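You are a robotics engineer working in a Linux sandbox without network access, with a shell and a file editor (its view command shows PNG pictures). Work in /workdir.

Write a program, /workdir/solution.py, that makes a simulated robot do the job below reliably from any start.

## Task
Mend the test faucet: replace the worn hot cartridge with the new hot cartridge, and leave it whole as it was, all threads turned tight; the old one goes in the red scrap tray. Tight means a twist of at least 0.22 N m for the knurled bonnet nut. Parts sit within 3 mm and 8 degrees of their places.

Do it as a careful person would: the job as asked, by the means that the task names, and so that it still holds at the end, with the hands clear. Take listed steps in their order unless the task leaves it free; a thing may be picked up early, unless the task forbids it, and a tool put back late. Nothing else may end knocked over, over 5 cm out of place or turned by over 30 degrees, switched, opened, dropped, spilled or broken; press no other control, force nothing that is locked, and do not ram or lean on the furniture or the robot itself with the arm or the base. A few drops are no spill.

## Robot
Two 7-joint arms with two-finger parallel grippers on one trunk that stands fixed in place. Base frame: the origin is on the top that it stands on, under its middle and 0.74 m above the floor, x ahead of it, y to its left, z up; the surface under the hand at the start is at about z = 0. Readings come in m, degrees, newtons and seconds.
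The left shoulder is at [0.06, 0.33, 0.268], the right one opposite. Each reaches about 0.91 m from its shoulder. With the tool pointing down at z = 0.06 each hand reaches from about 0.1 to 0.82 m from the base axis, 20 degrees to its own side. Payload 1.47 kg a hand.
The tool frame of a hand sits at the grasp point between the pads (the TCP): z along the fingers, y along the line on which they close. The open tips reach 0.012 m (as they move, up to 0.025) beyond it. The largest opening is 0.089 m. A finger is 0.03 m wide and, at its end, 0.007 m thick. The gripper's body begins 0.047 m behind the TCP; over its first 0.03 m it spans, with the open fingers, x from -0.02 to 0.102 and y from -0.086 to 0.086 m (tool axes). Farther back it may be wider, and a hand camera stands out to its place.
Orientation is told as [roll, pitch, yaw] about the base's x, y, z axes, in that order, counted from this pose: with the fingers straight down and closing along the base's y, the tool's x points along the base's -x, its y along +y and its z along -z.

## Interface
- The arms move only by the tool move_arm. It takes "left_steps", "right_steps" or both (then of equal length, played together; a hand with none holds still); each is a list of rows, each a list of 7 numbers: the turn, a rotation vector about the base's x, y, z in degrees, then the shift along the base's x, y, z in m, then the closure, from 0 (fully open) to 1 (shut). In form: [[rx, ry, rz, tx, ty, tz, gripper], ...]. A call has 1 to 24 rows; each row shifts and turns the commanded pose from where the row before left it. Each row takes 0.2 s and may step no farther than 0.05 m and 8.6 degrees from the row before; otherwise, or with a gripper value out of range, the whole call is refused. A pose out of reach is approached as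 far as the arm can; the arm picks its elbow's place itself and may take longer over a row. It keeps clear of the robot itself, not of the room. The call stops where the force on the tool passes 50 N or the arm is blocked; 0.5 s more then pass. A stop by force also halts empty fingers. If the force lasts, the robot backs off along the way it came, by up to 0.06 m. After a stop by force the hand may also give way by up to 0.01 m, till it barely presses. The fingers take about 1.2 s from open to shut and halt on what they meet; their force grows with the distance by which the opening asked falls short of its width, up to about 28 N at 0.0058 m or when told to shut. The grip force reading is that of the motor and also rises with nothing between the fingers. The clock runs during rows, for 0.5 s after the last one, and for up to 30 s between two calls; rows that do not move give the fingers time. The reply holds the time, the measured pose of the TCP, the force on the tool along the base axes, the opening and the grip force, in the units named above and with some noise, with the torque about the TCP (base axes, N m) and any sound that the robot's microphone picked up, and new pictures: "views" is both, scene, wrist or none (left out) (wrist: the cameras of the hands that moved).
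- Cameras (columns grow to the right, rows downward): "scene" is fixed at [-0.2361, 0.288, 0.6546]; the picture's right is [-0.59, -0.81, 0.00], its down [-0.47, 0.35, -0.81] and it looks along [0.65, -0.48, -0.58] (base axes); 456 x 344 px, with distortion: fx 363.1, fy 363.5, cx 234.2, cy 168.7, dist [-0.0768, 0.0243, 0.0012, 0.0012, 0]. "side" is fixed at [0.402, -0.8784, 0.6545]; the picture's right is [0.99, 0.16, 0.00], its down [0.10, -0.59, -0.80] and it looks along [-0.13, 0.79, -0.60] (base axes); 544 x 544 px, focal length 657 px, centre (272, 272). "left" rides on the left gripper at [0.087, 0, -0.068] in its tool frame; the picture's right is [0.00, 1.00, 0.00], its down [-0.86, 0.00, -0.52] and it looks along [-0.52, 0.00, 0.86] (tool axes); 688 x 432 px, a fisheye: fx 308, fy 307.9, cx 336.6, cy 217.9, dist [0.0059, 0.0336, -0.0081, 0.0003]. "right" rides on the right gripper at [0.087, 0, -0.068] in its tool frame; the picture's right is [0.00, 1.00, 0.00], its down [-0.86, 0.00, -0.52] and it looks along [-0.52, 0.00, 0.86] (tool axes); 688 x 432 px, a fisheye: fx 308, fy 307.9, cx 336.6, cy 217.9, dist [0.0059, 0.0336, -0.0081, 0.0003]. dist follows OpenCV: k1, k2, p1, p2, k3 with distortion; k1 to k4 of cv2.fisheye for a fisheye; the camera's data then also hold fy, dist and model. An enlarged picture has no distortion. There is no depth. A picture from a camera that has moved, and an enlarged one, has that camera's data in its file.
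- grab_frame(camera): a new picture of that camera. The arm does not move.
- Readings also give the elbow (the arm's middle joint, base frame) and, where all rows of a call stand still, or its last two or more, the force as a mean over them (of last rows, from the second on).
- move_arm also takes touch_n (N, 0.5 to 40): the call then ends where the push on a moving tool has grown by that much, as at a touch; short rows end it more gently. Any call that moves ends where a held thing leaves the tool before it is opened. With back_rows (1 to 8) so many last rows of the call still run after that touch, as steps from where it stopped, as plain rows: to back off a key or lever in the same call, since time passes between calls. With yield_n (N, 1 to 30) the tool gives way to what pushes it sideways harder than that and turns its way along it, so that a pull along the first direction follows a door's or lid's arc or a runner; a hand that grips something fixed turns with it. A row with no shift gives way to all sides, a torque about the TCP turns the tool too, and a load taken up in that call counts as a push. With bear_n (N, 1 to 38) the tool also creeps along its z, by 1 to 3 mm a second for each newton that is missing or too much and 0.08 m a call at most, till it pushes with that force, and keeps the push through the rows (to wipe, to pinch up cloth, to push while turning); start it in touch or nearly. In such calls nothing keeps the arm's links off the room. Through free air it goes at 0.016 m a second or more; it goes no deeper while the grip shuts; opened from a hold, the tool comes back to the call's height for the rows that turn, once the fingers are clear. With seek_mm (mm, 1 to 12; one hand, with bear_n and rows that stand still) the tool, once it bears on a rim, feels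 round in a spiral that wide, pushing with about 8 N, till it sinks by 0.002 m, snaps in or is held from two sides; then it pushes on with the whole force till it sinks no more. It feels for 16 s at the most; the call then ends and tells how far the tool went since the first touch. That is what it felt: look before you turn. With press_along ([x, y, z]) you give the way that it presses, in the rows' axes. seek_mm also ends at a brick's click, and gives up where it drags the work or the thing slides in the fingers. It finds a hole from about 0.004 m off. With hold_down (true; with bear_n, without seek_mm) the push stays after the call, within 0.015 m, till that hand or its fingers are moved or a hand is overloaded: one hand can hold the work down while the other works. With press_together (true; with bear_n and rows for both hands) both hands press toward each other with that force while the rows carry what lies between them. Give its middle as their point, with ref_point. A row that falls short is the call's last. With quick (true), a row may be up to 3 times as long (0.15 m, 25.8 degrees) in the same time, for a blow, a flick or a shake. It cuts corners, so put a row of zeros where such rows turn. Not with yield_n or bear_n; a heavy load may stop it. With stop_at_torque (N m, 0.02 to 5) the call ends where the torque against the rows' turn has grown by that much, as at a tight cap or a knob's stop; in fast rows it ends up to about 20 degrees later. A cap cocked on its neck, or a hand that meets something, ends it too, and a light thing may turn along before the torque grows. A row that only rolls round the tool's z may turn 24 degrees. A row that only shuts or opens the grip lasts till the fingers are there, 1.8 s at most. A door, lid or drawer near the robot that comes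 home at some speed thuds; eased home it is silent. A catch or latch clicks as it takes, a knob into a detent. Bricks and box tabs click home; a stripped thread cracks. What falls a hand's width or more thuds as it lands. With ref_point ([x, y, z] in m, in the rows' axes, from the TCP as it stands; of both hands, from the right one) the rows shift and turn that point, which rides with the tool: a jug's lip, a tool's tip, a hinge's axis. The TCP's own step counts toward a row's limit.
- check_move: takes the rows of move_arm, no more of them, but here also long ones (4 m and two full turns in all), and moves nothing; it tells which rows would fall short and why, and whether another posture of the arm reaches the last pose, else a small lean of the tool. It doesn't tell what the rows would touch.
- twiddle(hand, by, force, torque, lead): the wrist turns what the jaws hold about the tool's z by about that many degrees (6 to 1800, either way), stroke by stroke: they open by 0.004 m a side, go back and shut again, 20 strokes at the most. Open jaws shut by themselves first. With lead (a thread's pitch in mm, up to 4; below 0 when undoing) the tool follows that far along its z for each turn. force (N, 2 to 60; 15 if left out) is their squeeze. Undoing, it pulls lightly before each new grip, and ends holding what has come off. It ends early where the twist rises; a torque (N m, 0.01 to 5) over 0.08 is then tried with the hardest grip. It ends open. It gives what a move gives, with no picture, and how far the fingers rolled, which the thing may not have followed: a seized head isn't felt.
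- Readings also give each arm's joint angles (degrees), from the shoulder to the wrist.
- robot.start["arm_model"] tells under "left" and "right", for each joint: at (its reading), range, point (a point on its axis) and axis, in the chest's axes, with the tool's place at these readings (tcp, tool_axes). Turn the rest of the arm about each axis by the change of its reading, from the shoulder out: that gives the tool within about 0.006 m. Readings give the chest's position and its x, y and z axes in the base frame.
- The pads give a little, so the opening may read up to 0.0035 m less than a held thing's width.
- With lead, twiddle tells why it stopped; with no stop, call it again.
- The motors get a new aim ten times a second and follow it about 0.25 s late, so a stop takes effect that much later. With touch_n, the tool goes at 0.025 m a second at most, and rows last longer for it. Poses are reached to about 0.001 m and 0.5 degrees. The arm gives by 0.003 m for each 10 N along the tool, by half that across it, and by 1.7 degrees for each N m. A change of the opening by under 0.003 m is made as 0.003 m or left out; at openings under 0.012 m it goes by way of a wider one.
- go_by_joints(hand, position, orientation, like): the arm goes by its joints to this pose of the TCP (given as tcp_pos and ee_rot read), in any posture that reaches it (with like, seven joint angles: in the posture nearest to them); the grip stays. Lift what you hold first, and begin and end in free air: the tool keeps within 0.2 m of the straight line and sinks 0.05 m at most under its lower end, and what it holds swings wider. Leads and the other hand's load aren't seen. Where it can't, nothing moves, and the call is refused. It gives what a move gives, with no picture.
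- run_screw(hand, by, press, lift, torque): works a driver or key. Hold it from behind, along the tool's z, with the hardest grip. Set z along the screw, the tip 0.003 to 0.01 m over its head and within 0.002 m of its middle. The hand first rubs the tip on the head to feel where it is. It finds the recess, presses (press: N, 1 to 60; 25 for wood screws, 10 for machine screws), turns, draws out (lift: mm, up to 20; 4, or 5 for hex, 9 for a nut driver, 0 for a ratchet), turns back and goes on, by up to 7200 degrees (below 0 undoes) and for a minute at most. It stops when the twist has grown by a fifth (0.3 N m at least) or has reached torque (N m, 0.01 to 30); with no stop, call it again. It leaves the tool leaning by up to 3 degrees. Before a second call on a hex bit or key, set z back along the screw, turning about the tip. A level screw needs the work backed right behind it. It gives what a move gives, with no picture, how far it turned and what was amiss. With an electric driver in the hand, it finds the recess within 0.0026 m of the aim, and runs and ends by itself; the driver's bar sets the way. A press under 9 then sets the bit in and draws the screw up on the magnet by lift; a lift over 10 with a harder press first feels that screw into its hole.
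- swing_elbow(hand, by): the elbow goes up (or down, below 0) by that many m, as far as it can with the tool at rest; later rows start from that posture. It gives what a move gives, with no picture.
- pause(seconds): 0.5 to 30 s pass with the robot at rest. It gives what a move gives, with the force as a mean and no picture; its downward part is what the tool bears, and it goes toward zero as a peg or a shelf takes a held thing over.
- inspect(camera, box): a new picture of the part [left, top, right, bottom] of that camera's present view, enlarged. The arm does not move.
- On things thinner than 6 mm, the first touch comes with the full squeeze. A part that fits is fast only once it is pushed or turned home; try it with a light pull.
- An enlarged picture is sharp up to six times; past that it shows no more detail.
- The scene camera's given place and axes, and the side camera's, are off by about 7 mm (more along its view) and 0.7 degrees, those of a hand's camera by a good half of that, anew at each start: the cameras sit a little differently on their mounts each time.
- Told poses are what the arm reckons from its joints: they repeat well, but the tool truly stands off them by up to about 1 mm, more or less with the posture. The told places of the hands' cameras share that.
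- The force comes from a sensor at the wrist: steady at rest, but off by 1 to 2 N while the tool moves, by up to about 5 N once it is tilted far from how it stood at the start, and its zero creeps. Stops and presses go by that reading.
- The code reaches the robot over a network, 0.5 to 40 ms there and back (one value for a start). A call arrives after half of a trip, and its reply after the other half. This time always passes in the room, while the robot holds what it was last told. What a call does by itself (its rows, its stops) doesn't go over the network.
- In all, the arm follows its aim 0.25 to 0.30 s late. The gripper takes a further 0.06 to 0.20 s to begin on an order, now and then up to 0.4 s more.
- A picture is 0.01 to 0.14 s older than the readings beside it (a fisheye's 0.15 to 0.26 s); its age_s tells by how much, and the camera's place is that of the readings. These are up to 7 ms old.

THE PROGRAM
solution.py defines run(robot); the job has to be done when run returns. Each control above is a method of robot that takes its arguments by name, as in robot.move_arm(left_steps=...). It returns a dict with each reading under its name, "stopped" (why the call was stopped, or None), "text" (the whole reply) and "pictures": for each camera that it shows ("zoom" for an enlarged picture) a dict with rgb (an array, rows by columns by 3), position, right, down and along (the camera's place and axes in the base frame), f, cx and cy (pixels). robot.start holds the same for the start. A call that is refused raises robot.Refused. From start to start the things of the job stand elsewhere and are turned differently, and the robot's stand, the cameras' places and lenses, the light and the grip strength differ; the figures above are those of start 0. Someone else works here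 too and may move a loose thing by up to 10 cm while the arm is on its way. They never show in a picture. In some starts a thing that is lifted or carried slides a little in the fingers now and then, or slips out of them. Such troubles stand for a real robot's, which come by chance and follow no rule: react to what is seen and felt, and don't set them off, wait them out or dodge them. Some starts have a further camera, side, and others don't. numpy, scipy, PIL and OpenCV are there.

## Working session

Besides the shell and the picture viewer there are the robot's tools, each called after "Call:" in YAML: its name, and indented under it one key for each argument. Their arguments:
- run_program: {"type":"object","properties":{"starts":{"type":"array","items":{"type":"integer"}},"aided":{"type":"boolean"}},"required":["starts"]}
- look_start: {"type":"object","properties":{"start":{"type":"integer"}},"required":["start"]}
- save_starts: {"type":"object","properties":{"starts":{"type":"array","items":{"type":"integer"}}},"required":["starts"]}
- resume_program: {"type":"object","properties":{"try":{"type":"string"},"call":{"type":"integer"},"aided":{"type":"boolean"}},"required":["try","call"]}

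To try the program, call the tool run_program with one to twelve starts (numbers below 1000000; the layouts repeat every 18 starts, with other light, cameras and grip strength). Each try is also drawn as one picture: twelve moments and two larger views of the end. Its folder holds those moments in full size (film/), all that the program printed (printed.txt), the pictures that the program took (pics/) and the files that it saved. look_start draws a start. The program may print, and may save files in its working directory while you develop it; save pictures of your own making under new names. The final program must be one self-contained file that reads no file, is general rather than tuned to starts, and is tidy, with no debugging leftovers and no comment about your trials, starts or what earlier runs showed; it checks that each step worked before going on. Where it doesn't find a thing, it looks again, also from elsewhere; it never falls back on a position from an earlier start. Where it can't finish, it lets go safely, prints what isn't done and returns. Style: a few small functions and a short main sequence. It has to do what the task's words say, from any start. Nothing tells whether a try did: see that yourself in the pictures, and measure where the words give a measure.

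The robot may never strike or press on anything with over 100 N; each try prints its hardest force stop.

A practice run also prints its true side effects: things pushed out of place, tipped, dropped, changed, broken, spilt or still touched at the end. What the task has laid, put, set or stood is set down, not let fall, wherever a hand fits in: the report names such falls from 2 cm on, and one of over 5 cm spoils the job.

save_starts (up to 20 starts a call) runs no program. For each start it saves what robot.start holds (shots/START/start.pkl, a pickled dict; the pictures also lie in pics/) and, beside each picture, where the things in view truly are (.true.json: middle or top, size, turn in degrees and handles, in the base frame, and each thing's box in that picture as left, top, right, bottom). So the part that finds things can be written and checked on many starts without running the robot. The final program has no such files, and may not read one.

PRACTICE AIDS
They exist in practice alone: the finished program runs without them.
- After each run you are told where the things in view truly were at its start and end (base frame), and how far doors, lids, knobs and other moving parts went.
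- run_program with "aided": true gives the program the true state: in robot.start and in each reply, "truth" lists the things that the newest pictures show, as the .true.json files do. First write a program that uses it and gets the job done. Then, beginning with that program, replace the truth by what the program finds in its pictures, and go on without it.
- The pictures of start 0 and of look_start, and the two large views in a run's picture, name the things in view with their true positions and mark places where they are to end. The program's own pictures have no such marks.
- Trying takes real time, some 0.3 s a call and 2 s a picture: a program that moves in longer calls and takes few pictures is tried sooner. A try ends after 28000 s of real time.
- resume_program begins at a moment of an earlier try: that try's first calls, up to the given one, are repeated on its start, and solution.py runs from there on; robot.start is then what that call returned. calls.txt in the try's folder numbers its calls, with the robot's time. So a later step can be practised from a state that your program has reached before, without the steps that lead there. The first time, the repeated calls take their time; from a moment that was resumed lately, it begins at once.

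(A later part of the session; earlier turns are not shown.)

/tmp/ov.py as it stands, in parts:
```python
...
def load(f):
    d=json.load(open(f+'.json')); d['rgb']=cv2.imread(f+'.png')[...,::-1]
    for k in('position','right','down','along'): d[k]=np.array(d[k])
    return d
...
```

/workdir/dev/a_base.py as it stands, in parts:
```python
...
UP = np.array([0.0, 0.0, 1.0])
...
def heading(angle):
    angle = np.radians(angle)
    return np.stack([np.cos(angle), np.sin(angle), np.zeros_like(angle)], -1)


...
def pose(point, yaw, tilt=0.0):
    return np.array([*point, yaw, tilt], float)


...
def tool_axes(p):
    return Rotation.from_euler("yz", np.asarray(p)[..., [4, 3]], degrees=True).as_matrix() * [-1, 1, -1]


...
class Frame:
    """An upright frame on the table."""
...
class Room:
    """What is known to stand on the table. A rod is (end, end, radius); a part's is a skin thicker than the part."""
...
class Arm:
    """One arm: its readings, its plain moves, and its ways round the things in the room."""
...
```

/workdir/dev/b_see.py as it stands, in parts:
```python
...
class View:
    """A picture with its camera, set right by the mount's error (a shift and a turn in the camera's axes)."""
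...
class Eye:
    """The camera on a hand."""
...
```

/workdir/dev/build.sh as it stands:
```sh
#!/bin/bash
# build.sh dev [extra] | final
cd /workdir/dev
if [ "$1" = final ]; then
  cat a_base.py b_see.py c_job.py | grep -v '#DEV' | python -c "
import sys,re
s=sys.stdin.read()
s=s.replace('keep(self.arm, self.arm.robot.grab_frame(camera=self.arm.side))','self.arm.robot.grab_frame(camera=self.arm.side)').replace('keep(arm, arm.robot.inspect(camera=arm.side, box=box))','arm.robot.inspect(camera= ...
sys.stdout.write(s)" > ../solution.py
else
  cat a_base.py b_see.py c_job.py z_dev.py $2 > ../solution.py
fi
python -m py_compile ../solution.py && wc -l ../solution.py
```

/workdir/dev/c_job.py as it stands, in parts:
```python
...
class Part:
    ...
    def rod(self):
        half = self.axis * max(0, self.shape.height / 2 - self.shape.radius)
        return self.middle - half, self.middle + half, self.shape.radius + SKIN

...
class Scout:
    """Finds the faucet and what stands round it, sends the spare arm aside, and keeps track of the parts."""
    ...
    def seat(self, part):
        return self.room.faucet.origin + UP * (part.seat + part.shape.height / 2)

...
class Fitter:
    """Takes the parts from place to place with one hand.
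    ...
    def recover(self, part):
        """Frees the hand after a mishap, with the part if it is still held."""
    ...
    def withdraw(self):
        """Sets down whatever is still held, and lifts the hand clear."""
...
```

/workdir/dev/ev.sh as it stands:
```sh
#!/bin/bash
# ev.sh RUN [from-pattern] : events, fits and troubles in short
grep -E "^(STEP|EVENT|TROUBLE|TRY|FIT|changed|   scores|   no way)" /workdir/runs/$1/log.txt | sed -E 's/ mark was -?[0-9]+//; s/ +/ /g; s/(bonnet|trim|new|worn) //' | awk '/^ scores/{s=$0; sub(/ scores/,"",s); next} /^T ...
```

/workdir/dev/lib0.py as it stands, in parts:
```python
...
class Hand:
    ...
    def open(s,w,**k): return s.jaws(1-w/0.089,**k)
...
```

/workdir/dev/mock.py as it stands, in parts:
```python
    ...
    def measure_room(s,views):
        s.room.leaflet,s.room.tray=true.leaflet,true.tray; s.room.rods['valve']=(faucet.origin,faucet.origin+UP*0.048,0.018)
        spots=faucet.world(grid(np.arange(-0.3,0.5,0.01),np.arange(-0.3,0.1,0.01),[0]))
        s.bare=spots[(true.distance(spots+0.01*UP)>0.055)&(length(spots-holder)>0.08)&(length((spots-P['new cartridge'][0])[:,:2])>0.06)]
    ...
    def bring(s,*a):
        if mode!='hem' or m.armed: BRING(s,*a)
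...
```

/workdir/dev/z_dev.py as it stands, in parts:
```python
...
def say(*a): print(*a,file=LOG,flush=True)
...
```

```bash
cd /workdir; grep -E '^(cal|room) ' runs/040_start517/log.txt; ls runs/039_start517/pics/*right.png | head -6; cat > dev/x_517.py <<'E'


import json,glob
def picture(f):
    d=json.load(open(f[:-4]+'.json')); d={k:np.array(v) if isinstance(v,list) else v for k,v in d.items()}
    d['rgb']=cv2.imread(f)[:,:,::-1].copy(); return d
def scout_init(s,robot):
    s.robot,s.room,s.outlooks,s.doubted=robot,Room(),None,[]
    robot.start['pictures']=dict(robot.grab_frame(camera='right')['pictures'])
    s.arm=Arm(robot,'right',s.room); s.eye=Eye(s.arm); s.room.faucet=Frame([0.283,-0.0425],-45)
    s.first_views=[View(picture(f)) for f in sorted(glob.glob('/workdir/runs/039_start517/pics/*right.png')) if '/000_' not in f][:4]
    s.measure_room(s.first_views)
Scout.__init__=scout_init
def run(robot):
    f=Fitter(robot); arm=f.arm; room=f.room
    for part,m in ((f.knob,[0.184,0.058,0.0155]),(f.sleeve,[0.264,0.107,0.0175])):
        part.middle=np.array(m); part.mark=heading(-60); room.rods[part.name]=part.rod()
    f.new.middle=f.scout.seat(f.new); room.rods[f.new.name]=f.new.rod(); room.rods.pop(f.worn.name); room.rods.pop(f.nut.name)
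    nut=f.nut; f.held=nut; f.tilt=-30; arm.closure=1
    a=tool_axes(pose([0,0,0],0,-30))
    f.in_hand=np.array([(np.array([0.243,-0.181,0.062])-[0.2509,-0.1956,0.0772])@tool_axes(pose([0,0,0],-60.4,45.6)),-UP@a,heading(0)@a])
    arm.load=np.array([[*f.in_hand[0],0.0195]]); nut.middle=np.array([0.36,-0.4,0.0085])
    f.recover(nut)
    for part in (nut,f.sleeve,f.knob):
        say('STEP',part.name); f.bring(part,f.put_on,f.seated)
    f.withdraw(); print('done')
E
dev/build.sh dev x_517.py
```

```text
cal 6 rms 0.77 [-0.3 -1.   6.3] [-0.05  0.32  0.12]
room [ 0.281  -0.0408  0.    ] -45.39474692440154 leaflet [0.198 0.108 0.   ] tray [ 0.3769 -0.0589  0.    ] bare 1338
runs/039_start517/pics/000_right.png
runs/039_start517/pics/009_right.png
runs/039_start517/pics/013_right.png
runs/039_start517/pics/018_right.png
runs/039_start517/pics/022_right.png
runs/039_start517/pics/172_right.png
1394 ../solution.py
```

Call:
resume_program:
  try: "039_start517"
  call: 389

```text
start 517: the program ran to its end; ended at 892 s after 203 calls; force stops 0; side effects: none; picture: runs/043_start517/film.png
truly, at the start (base frame, m): hot cartridge middle [0.177, -0.101, 0.028], turned 37.0 degrees; trim sleeve middle [0.283, -0.042, 0.048], turned -45.0 degrees; trim sleeve middle [0.424, -0.184, 0.048], turned -45.0 degrees; hot knob middle [0.283, -0.042, 0.092], turned -45.0 degrees; cold knob middle [0.424, -0.184, 0.092], turned -45.0 degrees; red scrap tray top [0.509, -0.353, 0.004], turned -45.0 degrees; leaflet middle [0.583, -0.051, 0.133], turned -55.0 degrees
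truly, at the end (base frame, m): trim sleeve middle [0.283, -0.043, 0.048], turned -45.0 degrees; trim sleeve middle [0.424, -0.184, 0.048], turned -45.0 degrees; hot knob middle [0.283, -0.042, 0.092], turned -45.0 degrees; cold knob middle [0.424, -0.184, 0.092], turned -45.0 degrees; worn hot cartridge middle [0.51, -0.352, 0.032], turned -90.0 degrees; red scrap tray top [0.509, -0.353, 0.004], turned -45.0 degrees; leaflet middle [0.583, -0.051, 0.133], turned -55.0 degrees; faucet grease tin middle [0.184, 0.495, 0.02], turned -45.0 degrees
The bonnet nut is tight, at 0.43 N m.
done
```

```bash
cd /workdir; dev/ev.sh 043_start517 | head -40; grep -m8 -E '^  r t=' runs/043_start517/log.txt | cut -c1-200; dev/build.sh final; diff dev/final_038.py solution.py; awk 'length>120' solution.py | wc -l
```

```text
FIT nut score 0.65 [ 141.6 -142.2 105.7] axis [0. 0. 1.] None
STEP nut
TRY nut score 0.45 [ 231.7 -207.1 19.6] axis [ 0.51 0.86 -0.01] None [0.48 0.42]
FIT nut score 0.45 [ 231.7 -207.1 19.6] axis [ 0.51 0.86 -0.01] None
FIT nut score 0.54 [ 231.4 -207.1 19.6] axis [ 0.51 0.86 -0.01] None
TRY nut score 0.50 [ 129.2 -117.5 8.2] axis [ 0. -0. 1.] None [0.48 0.52]
FIT nut score 0.50 [ 129.2 -117.5 8.5] axis [0. 0. 1.] None
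FIT nut score 0.54 [ 129.4 -117.9 8.5] axis [0. 0. 1.] None
FIT nut score 0.55 [ 170.2 -119.8 8.5] axis [0. 0. 1.] None
FIT nut score 0.67 [ 170.2 -120. 8.5] axis [0. 0. 1.] None
FIT nut score 0.61 [ -1.6 -1.3 128. ] axis [0. 0. 1.] None
FIT nut score 0.53 [-0. 0.4 50.2] axis [0. 0. 1.] None
STEP sleeve
FIT sleeve score 0.61 [-119.7 90.9 17.5] axis [0. 0. 1.] None
FIT sleeve score 0.49 [ -0.4 1.7 130.1] axis [0. 0. 1.] None
FIT sleeve score 0.58 [ 0.6 -0. 47. ] axis [ 0. -0. 1.] None
STEP knob
FIT knob score 0.78 [-140.4 0.1 15.5] axis [0. 0. 1.] None
FIT knob score 0.48 [ -1.6 1.1 135.5] axis [0. 0. 1.] None
FIT knob score 0.67 [-0.5 0.7 92.5] axis [-0. -0.01 1. ] None
  r t=579.0 [0.2522, -0.1943, 0.0536, -60.3843, 45.301] F [-0.8, -3.5, -0.5] T [0.17, -0.05, -0.11] w 0.0388 j [34, -6, -31, 163, 46, 56, -155] ['stopped in row 5 (right hand): TOUCH']
  r t=582.7 [0.2521, -0.1945, 0.054, -60.3711, 45.3001] F [0.5, -2.7, -2.3] T [0.09, 0.11, -0.1] w 0.0388 j [34, -6, -31, 163, 46, 56, -154] 
  r t=587.5 [0.2896, -0.2602, 0.1291, -60.2833, 45.101] F [0.8, -0.8, -0.1] T [0.03, 0.03, 0.0] w 0.0388 j [23, -15, -36, 153, 26, 72, -145] 
  r t=588.5 [0.2895, -0.26, 0.129, -60.2125, 45.1006] F [1.1, -0.7, -0.4] T [0.04, 0.08, 0.04] w 0.0388 j [24, -15, -36, 154, 26, 72, -145] 
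  r t=590.1 [0.2895, -0.26, 0.129, -60.2125, 45.1006] F [0.9, -0.7, -0.1] T [0.01, 0.05, 0.02] w 0.0388 j [24, -15, -36, 154, 26, 72, -145] ['right hand out of reach, approached as far as the arm can:
  r t=595.0 [0.2561, -0.421, 0.1517, -120.1532, 50.0002] F [0.9, -1.1, -1.3] T [0.15, 0.04, 0.14] w 0.0388 j [-18, -39, -51, 164, 16, 68, -124] 
  r t=596.0 [0.2563, -0.4207, 0.1118, -120.0766, 50.0001] F [0.9, -1.0, -1.2] T [0.14, 0.05, 0.14] w 0.0388 j [-12, -31, -58, 166, 19, 61, -132] 
  r t=600.1 [0.289, -0.3647, 0.0516, -120.0765, 49.9001] F [0.9, -1.3, -1.4] T [0.18, 0.04, 0.16] w 0.0388 j [18, -21, -70, 171, 42, 42, -146] 
1323 ../solution.py
173a174
>     side += [(x, across, -0.057, 0.012) for x in (-0.009, 0.016) for across in (0.012, 0.036)]
306a308,315
>     def retreat(self, height):
>         """Draws the hand off toward this height, straight up or back along the fingers: the roomier way first."""
>         ways = max(0.01, height - self.aim[2]) * np.array([UP, -self.axes[:, 2]])
>         gaps = [self.clearance(np.linspace(self.aim, shifted(self.aim, way), 12)) for way in ways]
>         for way in ways[np.argsort(-np.minimum(gaps, 0.02).mean(1).round(3), kind="stable")]:
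>             if not self.move(shifted(self.aim, way), touch_n=15):
>                 return
> 
978c987
<             arm.rise(max(0.01, 0.16 - arm.aim[2]), touch_n=15)
---
>             arm.retreat(0.16)
1138,1139c1147,1149
<             regripped = abs(axis[2]) < 0.7 and not skip
<             awkward = arm.strain(again) + 300 * (arm.clearance(again[None])[0] < 0.015) if regripped else 0
---
>             lying = abs(axis[2]) < 0.7
>             cramped = arm.clearance(np.array([down, again] if lying else [down])).min() < 0.015
>             awkward = 0 if skip else arm.strain(again) * lying + 300 * cramped
1293c1303
<             self.arm.rise(max(0.01, 0.25 - self.arm.aim[2]))
---
>             self.arm.retreat(0.25)
0
```

View /workdir/runs/043_start517/film.png

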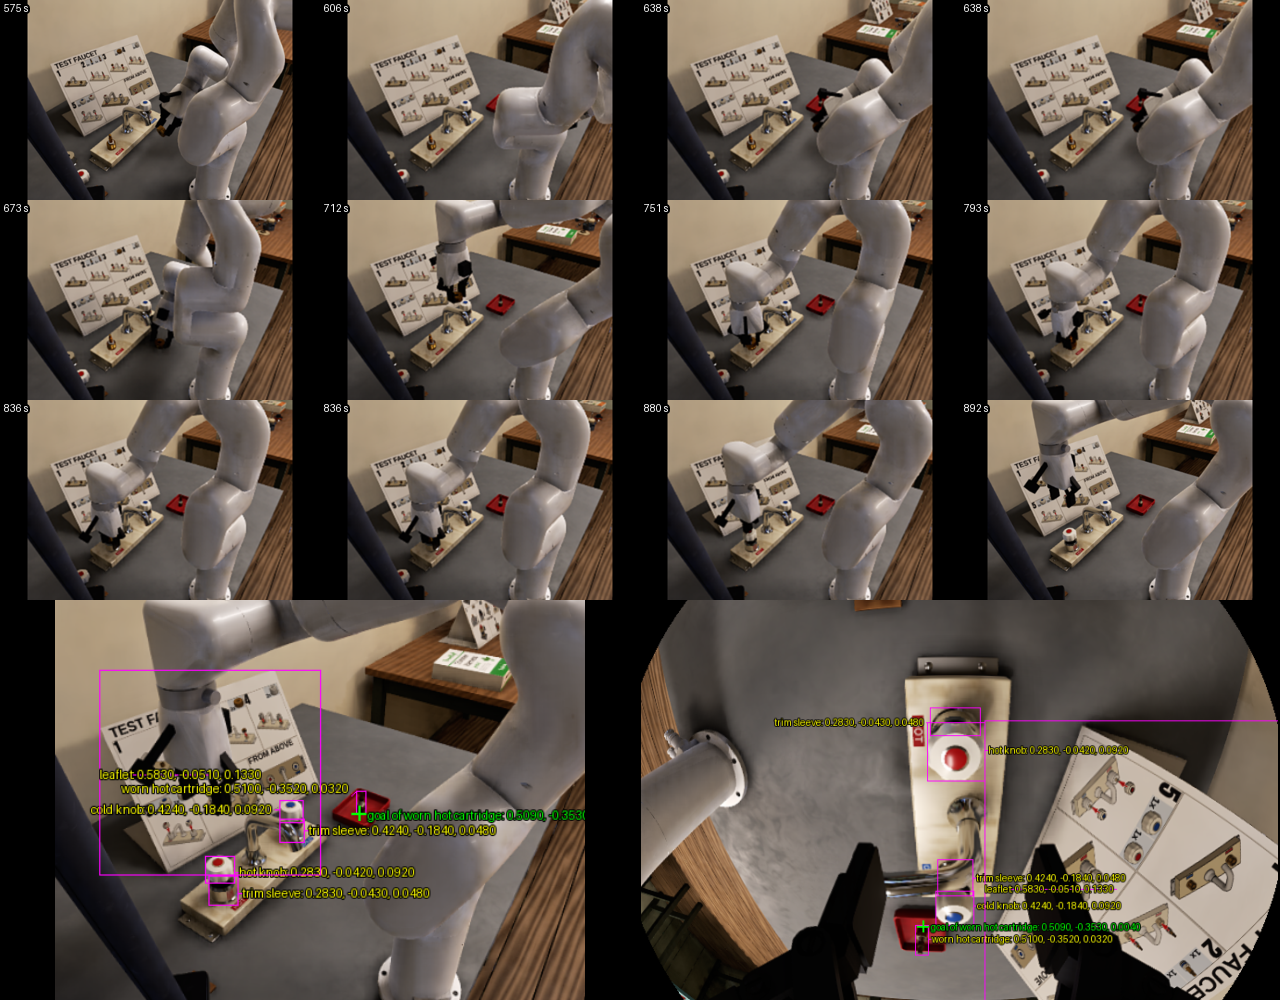

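```bash
cd /workdir; cp solution.py dev/final_044.py; md5sum solution.py
```

```text
2fa47b7e2cdf24016d625c355eabadce  solution.py
```

Call:
run_program:
  starts: [600,601,602,603,604,605,606,607,608,609,610,611]

```text
start 600: the program ran to its end; ended at 465 s after 322 calls; force stops 0; side effects: none; picture: runs/044_start600/film.png
truly, at the start (base frame, m): hot cartridge middle [0.175, 0.115, 0.028], turned 110.0 degrees; trim sleeve middle [0.247, -0.007, 0.048], turned -45.0 degrees; trim sleeve middle [0.389, -0.148, 0.048], turned -45.0 degrees; hot knob middle [0.247, -0.007, 0.092], turned -45.0 degrees; cold knob middle [0.389, -0.148, 0.092], turned -45.0 degrees; red scrap tray top [0.474, -0.318, 0.004], turned -45.0 degrees; red scrap tray middle [0.474, -0.318, 0.011], turned -45.0 degrees; leaflet middle [0.526, 0.109, 0.133], turned -52.0 degrees
truly, at the end (base frame, m): hot cartridge middle [0.248, -0.008, 0.062], turned 134.0 degrees; trim sleeve middle [0.247, -0.007, 0.048], turned -45.0 degrees; trim sleeve middle [0.389, -0.148, 0.048], turned -45.0 degrees; hot knob middle [0.247, -0.007, 0.092], turned -45.0 degrees; cold knob middle [0.389, -0.148, 0.092], turned -45.0 degrees; worn hot cartridge middle [0.474, -0.317, 0.032], turned -90.0 degrees; red scrap tray top [0.474, -0.318, 0.004], turned -45.0 degrees; leaflet middle [0.526, 0.109, 0.133], turned -52.0 degrees; faucet grease tin middle [0.148, 0.53, 0.02], turned -45.0 degrees
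The bonnet nut is tight, at 0.53 N m.
The faucet is mended.

start 601: the program ran to its end; ended at 554 s after 365 calls; force stops 0; side effects: none; picture: runs/044_start601/film.png
truly, at the start (base frame, m): hot cartridge middle [0.088, -0.22, 0.028], turned 66.0 degrees; trim sleeve middle [0.27, -0.13, 0.048], turned -90.0 degrees; trim sleeve middle [0.27, -0.33, 0.048], turned -90.0 degrees; hot knob middle [0.27, -0.13, 0.092], turned -90.0 degrees; cold knob middle [0.27, -0.33, 0.092], turned -90.0 degrees; red scrap tray top [0.21, -0.51, 0.004], turned -90.0 degrees; leaflet middle [0.472, -0.332, 0.133], turned -95.0 degrees
truly, at the end (base frame, m): hot cartridge middle [0.27, -0.13, 0.062], turned 91.0 degrees; trim sleeve middle [0.271, -0.131, 0.048], turned -93.0 degrees; trim sleeve middle [0.27, -0.33, 0.048], turned -90.0 degrees; hot knob middle [0.27, -0.13, 0.092], turned -90.0 degrees; cold knob middle [0.27, -0.33, 0.092], turned -90.0 degrees; worn hot cartridge middle [0.213, -0.511, 0.032], turned -150.0 degrees; red scrap tray top [0.21, -0.51, 0.004], turned -90.0 degrees; leaflet middle [0.472, -0.332, 0.133], turned -95.0 degrees
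The bonnet nut is tight, at 0.45 N m.
The faucet is mended.

start 602: the program ran to its end; ended at 606 s after 396 calls; force stops 0; side effects: none; picture: runs/044_start602/film.png
truly, at the start (base frame, m): hot cartridge middle [0.096, -0.204, 0.028], turned 9.0 degrees; trim sleeve middle [0.177, -0.007, 0.048], turned -45.0 degrees; trim sleeve middle [0.318, -0.148, 0.048], turned -45.0 degrees; hot knob middle [0.177, -0.007, 0.092], turned -45.0 degrees; cold knob middle [0.318, -0.148, 0.092], turned -45.0 degrees; red scrap tray top [0.403, -0.318, 0.004], turned -45.0 degrees; leaflet middle [0.493, 0.03, 0.133], turned -41.0 degrees; red scrap tray middle [0.403, -0.318, 0.011], turned -45.0 degrees
truly, at the end (base frame, m): hot cartridge middle [0.176, -0.007, 0.062], turned 135.0 degrees; trim sleeve middle [0.177, -0.006, 0.048], turned -45.0 degrees; trim sleeve middle [0.318, -0.148, 0.048], turned -45.0 degrees; hot knob middle [0.177, -0.007, 0.092], turned -46.0 degrees; cold knob middle [0.318, -0.148, 0.092], turned -45.0 degrees; worn hot cartridge middle [0.403, -0.316, 0.032], turned -90.0 degrees; red scrap tray top [0.403, -0.318, 0.004], turned -45.0 degrees; leaflet middle [0.493, 0.03, 0.133], turned -41.0 degrees
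The bonnet nut is tight, at 0.41 N m.
With the trim sleeve: the fingers did not close on it.
The faucet is mended.

start 603: the program ran to its end; ended at 500 s after 347 calls; force stops 0; side effects: none; picture: runs/044_start603/film.png
truly, at the start (base frame, m): hot cartridge middle [0.439, 0.314, 0.028], turned -169.0 degrees; trim sleeve middle [0.453, 0.212, 0.048], turned -135.0 degrees; trim sleeve middle [0.311, 0.071, 0.048], turned -135.0 degrees; hot knob middle [0.453, 0.212, 0.092], turned -135.0 degrees; cold knob middle [0.311, 0.071, 0.092], turned -135.0 degrees; red scrap tray top [0.141, -0.014, 0.004], turned -135.0 degrees; leaflet middle [0.613, -0.02, 0.133], turned -140.0 degrees
truly, at the end (base frame, m): hot cartridge middle [0.452, 0.212, 0.062], turned -135.0 degrees; trim sleeve middle [0.452, 0.212, 0.048], turned -135.0 degrees; trim sleeve middle [0.311, 0.071, 0.048], turned -135.0 degrees; hot knob middle [0.452, 0.212, 0.092], turned -135.0 degrees; cold knob middle [0.311, 0.071, 0.092], turned -135.0 degrees; worn hot cartridge middle [0.141, -0.013, 0.032], turned -151.0 degrees; red scrap tray top [0.141, -0.014, 0.004], turned -135.0 degrees; leaflet middle [0.613, -0.02, 0.133], turned -140.0 degrees
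With the bonnet nut: stopped in row 7 (left hand): the held thing left the tool; the commanded pose is now the measured one.
The bonnet nut is tight, at 0.44 N m.
The faucet is mended.

start 604: the program ran to its end; ended at 507 s after 352 calls; force stops 0; side effects: none; picture: runs/044_start604/film.png
truly, at the start (base frame, m): hot cartridge middle [0.156, -0.254, 0.028], turned -19.0 degrees; trim sleeve middle [0.247, -0.007, 0.048], turned -45.0 degrees; trim sleeve middle [0.389, -0.148, 0.048], turned -45.0 degrees; hot knob middle [0.247, -0.007, 0.092], turned -45.0 degrees; cold knob middle [0.389, -0.148, 0.092], turned -45.0 degrees; red scrap tray top [0.474, -0.318, 0.004], turned -45.0 degrees; leaflet middle [0.493, 0.06, 0.133], turned -36.0 degrees; red scrap tray middle [0.474, -0.318, 0.011], turned -45.0 degrees
truly, at the end (base frame, m): hot cartridge middle [0.247, -0.007, 0.062], turned 135.0 degrees; trim sleeve middle [0.247, -0.007, 0.048], turned -45.0 degrees; trim sleeve middle [0.389, -0.148, 0.048], turned -45.0 degrees; hot knob middle [0.247, -0.007, 0.092], turned -45.0 degrees; cold knob middle [0.389, -0.148, 0.092], turned -45.0 degrees; worn hot cartridge middle [0.475, -0.317, 0.032], turned -90.0 degrees; red scrap tray top [0.474, -0.318, 0.004], turned -45.0 degrees; leaflet middle [0.493, 0.06, 0.133], turned -36.0 degrees
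The bonnet nut is tight, at 0.43 N m.
The faucet is mended.

start 605: the program ran to its end; ended at 484 s after 341 calls; force stops 0; side effects: none; picture: runs/044_start605/film.png
truly, at the start (base frame, m): hot cartridge middle [0.503, 0.462, 0.028], turned 55.0 degrees; trim sleeve middle [0.453, 0.212, 0.048], turned -135.0 degrees; trim sleeve middle [0.311, 0.071, 0.048], turned -135.0 degrees; hot knob middle [0.453, 0.212, 0.092], turned -135.0 degrees; cold knob middle [0.311, 0.071, 0.092], turned -135.0 degrees; red scrap tray top [0.141, -0.014, 0.004], turned -135.0 degrees; leaflet middle [0.573, -0.053, 0.133], turned -132.0 degrees
truly, at the end (base frame, m): hot cartridge middle [0.453, 0.212, 0.062], turned 45.0 degrees; trim sleeve middle [0.453, 0.213, 0.048], turned -136.0 degrees; trim sleeve middle [0.311, 0.071, 0.048], turned -135.0 degrees; hot knob middle [0.453, 0.212, 0.092], turned -135.0 degrees; cold knob middle [0.311, 0.071, 0.092], turned -135.0 degrees; worn hot cartridge middle [0.14, -0.014, 0.032], turned -149.0 degrees; red scrap tray top [0.141, -0.014, 0.004], turned -135.0 degrees; leaflet middle [0.573, -0.053, 0.133], turned -132.0 degrees
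The bonnet nut is tight, at 0.53 N m.
The faucet is mended.

start 606: the program ran to its end; ended at 487 s after 321 calls; force stops 0; side effects: none; picture: runs/044_start606/film.png
truly, at the start (base frame, m): hot cartridge middle [0.271, -0.248, 0.028], turned 152.0 degrees; trim sleeve middle [0.212, -0.042, 0.048], turned -45.0 degrees; trim sleeve middle [0.354, -0.184, 0.048], turned -45.0 degrees; hot knob middle [0.212, -0.042, 0.092], turned -45.0 degrees; cold knob middle [0.354, -0.184, 0.092], turned -45.0 degrees; red scrap tray top [0.439, -0.353, 0.004], turned -45.0 degrees; leaflet middle [0.54, -0.024, 0.133], turned -48.0 degrees; red scrap tray middle [0.439, -0.353, 0.011], turned -45.0 degrees
truly, at the end (base frame, m): hot cartridge middle [0.212, -0.043, 0.062], turned -46.0 degrees; trim sleeve middle [0.212, -0.041, 0.048], turned -45.0 degrees; trim sleeve middle [0.354, -0.184, 0.048], turned -45.0 degrees; hot knob middle [0.212, -0.042, 0.092], turned -45.0 degrees; cold knob middle [0.354, -0.184, 0.092], turned -45.0 degrees; worn hot cartridge middle [0.439, -0.351, 0.032], turned -90.0 degrees; red scrap tray top [0.439, -0.353, 0.004], turned -45.0 degrees; leaflet middle [0.54, -0.024, 0.133], turned -48.0 degrees
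The bonnet nut is tight, at 0.53 N m.
The faucet is mended.

start 607: the program ran to its end; ended at 471 s after 313 calls; force stops 0; side effects: none; picture: runs/044_start607/film.png
truly, at the start (base frame, m): hot cartridge middle [0.177, -0.101, 0.028], turned 37.0 degrees; trim sleeve middle [0.283, -0.042, 0.048], turned -45.0 degrees; trim sleeve middle [0.424, -0.184, 0.048], turned -45.0 degrees; hot knob middle [0.283, -0.042, 0.092], turned -45.0 degrees; cold knob middle [0.424, -0.184, 0.092], turned -45.0 degrees; red scrap tray top [0.509, -0.353, 0.004], turned -45.0 degrees; leaflet middle [0.583, -0.051, 0.133], turned -55.0 degrees; red scrap tray middle [0.509, -0.353, 0.011], turned -45.0 degrees
truly, at the end (base frame, m): hot cartridge middle [0.283, -0.043, 0.062], turned 134.0 degrees; trim sleeve middle [0.283, -0.043, 0.048], turned -45.0 degrees; trim sleeve middle [0.424, -0.184, 0.048], turned -45.0 degrees; hot knob middle [0.283, -0.042, 0.092], turned -45.0 degrees; cold knob middle [0.424, -0.184, 0.092], turned -45.0 degrees; worn hot cartridge middle [0.51, -0.351, 0.032], turned -91.0 degrees; red scrap tray top [0.509, -0.353, 0.004], turned -45.0 degrees; leaflet middle [0.583, -0.051, 0.133], turned -55.0 degrees; faucet grease tin middle [0.184, 0.495, 0.02], turned -45.0 degrees
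The bonnet nut is tight, at 0.42 N m.
The faucet is mended.

start 608: the program ran to its end; ended at 452 s after 315 calls; force stops 0; side effects: none; picture: runs/044_start608/film.png
truly, at the start (base frame, m): hot cartridge middle [0.109, 0.105, 0.028], turned -9.0 degrees; trim sleeve middle [0.283, -0.042, 0.048], turned -45.0 degrees; trim sleeve middle [0.424, -0.184, 0.048], turned -45.0 degrees; hot knob middle [0.283, -0.042, 0.092], turned -45.0 degrees; cold knob middle [0.424, -0.184, 0.092], turned -45.0 degrees; red scrap tray top [0.509, -0.353, 0.004], turned -45.0 degrees; leaflet middle [0.469, 0.048, 0.133], turned -32.0 degrees; red scrap tray middle [0.509, -0.353, 0.011], turned -45.0 degrees
truly, at the end (base frame, m): hot cartridge middle [0.283, -0.043, 0.062], turned -45.0 degrees; trim sleeve middle [0.283, -0.043, 0.048], turned -46.0 degrees; trim sleeve middle [0.424, -0.184, 0.048], turned -45.0 degrees; hot knob middle [0.283, -0.042, 0.092], turned -45.0 degrees; cold knob middle [0.424, -0.184, 0.092], turned -45.0 degrees; worn hot cartridge middle [0.511, -0.353, 0.032], turned -89.0 degrees; red scrap tray top [0.509, -0.353, 0.004], turned -45.0 degrees; leaflet middle [0.469, 0.048, 0.133], turned -32.0 degrees
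The bonnet nut is tight, at 0.48 N m.
The faucet is mended.

start 609: the program ran to its end; ended at 464 s after 320 calls; force stops 0; side effects: none; picture: runs/044_start609/film.png
truly, at the start (base frame, m): hot cartridge middle [0.17, 0.039, 0.028], turned -58.0 degrees; trim sleeve middle [0.283, -0.042, 0.048], turned -45.0 degrees; trim sleeve middle [0.424, -0.184, 0.048], turned -45.0 degrees; hot knob middle [0.283, -0.042, 0.092], turned -45.0 degrees; cold knob middle [0.424, -0.184, 0.092], turned -45.0 degrees; red scrap tray top [0.28, -0.215, 0.004], turned -180.0 degrees; leaflet middle [0.477, 0.064, 0.133], turned -48.0 degrees; red scrap tray middle [0.28, -0.215, 0.011], turned -180.0 degrees
truly, at the end (base frame, m): hot cartridge middle [0.283, -0.043, 0.062], turned -46.0 degrees; trim sleeve middle [0.282, -0.043, 0.048], turned -46.0 degrees; trim sleeve middle [0.424, -0.184, 0.048], turned -45.0 degrees; hot knob middle [0.283, -0.042, 0.092], turned -46.0 degrees; cold knob middle [0.424, -0.184, 0.092], turned -45.0 degrees; worn hot cartridge middle [0.278, -0.22, 0.032], turned -60.0 degrees; red scrap tray top [0.28, -0.215, 0.004], turned -180.0 degrees; leaflet middle [0.477, 0.064, 0.133], turned -48.0 degrees; red scrap tray middle [0.28, -0.215, 0.011], turned -180.0 degrees; faucet grease tin middle [0.184, 0.495, 0.02], turned -45.0 degrees
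The bonnet nut is tight, at 0.58 N m.
The faucet is mended.

start 610: the program ran to its end; ended at 881 s after 608 calls; force stops 0; side effects: none; picture: runs/044_start610/film.png
truly, at the start (base frame, m): hot cartridge middle [0.288, 0.195, 0.028], turned -102.0 degrees; trim sleeve middle [0.453, 0.212, 0.048], turned -135.0 degrees; trim sleeve middle [0.311, 0.071, 0.048], turned -135.0 degrees; hot knob middle [0.453, 0.212, 0.092], turned -135.0 degrees; cold knob middle [0.311, 0.071, 0.092], turned -135.0 degrees; red scrap tray top [0.141, -0.014, 0.004], turned -135.0 degrees; leaflet middle [0.624, 0.024, 0.133], turned -139.0 degrees
truly, at the end (base frame, m): hot cartridge middle [0.452, 0.212, 0.062], turned -135.0 degrees; trim sleeve middle [0.453, 0.213, 0.048], turned -68.0 degrees; trim sleeve middle [0.311, 0.071, 0.048], turned -135.0 degrees; knurled bonnet nut middle [0.453, 0.212, 0.051], turned 169.0 degrees; hot knob middle [0.453, 0.212, 0.092], turned -135.0 degrees; cold knob middle [0.311, 0.071, 0.092], turned -135.0 degrees; worn hot cartridge middle [0.141, -0.013, 0.032], turned -150.0 degrees; red scrap tray top [0.141, -0.014, 0.004], turned -135.0 degrees; leaflet middle [0.624, 0.024, 0.133], turned -139.0 degrees
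With the new cartridge: stopped in row 10 (left hand): the held thing left the tool; the commanded pose is now the measured one.
The bonnet nut is tight, at 0.46 N m.
With the trim sleeve: stopped in row 6 (left hand): the held thing left the tool; the commanded pose is now the measured one.
The faucet is mended.

start 611: the program ran to its end; ended at 441 s after 316 calls; force stops 0; side effects: none; picture: runs/044_start611/film.png
truly, at the start (base frame, m): hot cartridge middle [0.567, 0.265, 0.028], turned -26.0 degrees; trim sleeve middle [0.453, 0.212, 0.048], turned -135.0 degrees; trim sleeve middle [0.311, 0.071, 0.048], turned -135.0 degrees; hot knob middle [0.453, 0.212, 0.092], turned -135.0 degrees; cold knob middle [0.311, 0.071, 0.092], turned -135.0 degrees; red scrap tray top [0.141, -0.014, 0.004], turned -135.0 degrees; leaflet middle [0.598, 0.035, 0.133], turned -139.0 degrees
truly, at the end (base frame, m): hot cartridge middle [0.452, 0.212, 0.062], turned 45.0 degrees; trim sleeve middle [0.453, 0.213, 0.048], turned -135.0 degrees; trim sleeve middle [0.311, 0.071, 0.048], turned -135.0 degrees; hot knob middle [0.452, 0.212, 0.092], turned -135.0 degrees; cold knob middle [0.311, 0.071, 0.092], turned -135.0 degrees; worn hot cartridge middle [0.142, -0.015, 0.032], turned -150.0 degrees; red scrap tray top [0.141, -0.014, 0.004], turned -135.0 degrees; leaflet middle [0.598, 0.035, 0.133], turned -139.0 degrees
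The bonnet nut is tight, at 0.55 N m.
The faucet is mended.
```

```bash
cd /workdir; md5sum solution.py dev/final_044.py; ls -d runs/04*; python - <<'E'
import cv2,glob,numpy as np
ims=[]
for d in sorted(glob.glob('/workdir/runs/044_start*')):
    im=cv2.imread(d+'/film.png')[600:,:640].copy(); cv2.putText(im,d[-3:],(2,390),0,0.8,(0,255,0),2); ims.append(im)
cv2.imwrite('/tmp/m.png',cv2.resize(np.vstack([np.hstack(ims[i:i+3]) for i in range(0,12,3)]),None,fx=0.9,fy=0.9,interpolation=cv2.INTER_AREA))
E
```

```text
2fa47b7e2cdf24016d625c355eabadce  solution.py
2fa47b7e2cdf24016d625c355eabadce  dev/final_044.py
runs/040_start517
runs/041_start517
runs/042_start517
runs/043_start517
runs/044_start600
runs/044_start601
runs/044_start602
runs/044_start603
runs/044_start604
runs/044_start605
runs/044_start606
runs/044_start607
runs/044_start608
runs/044_start609
runs/044_start610
runs/044_start611
```

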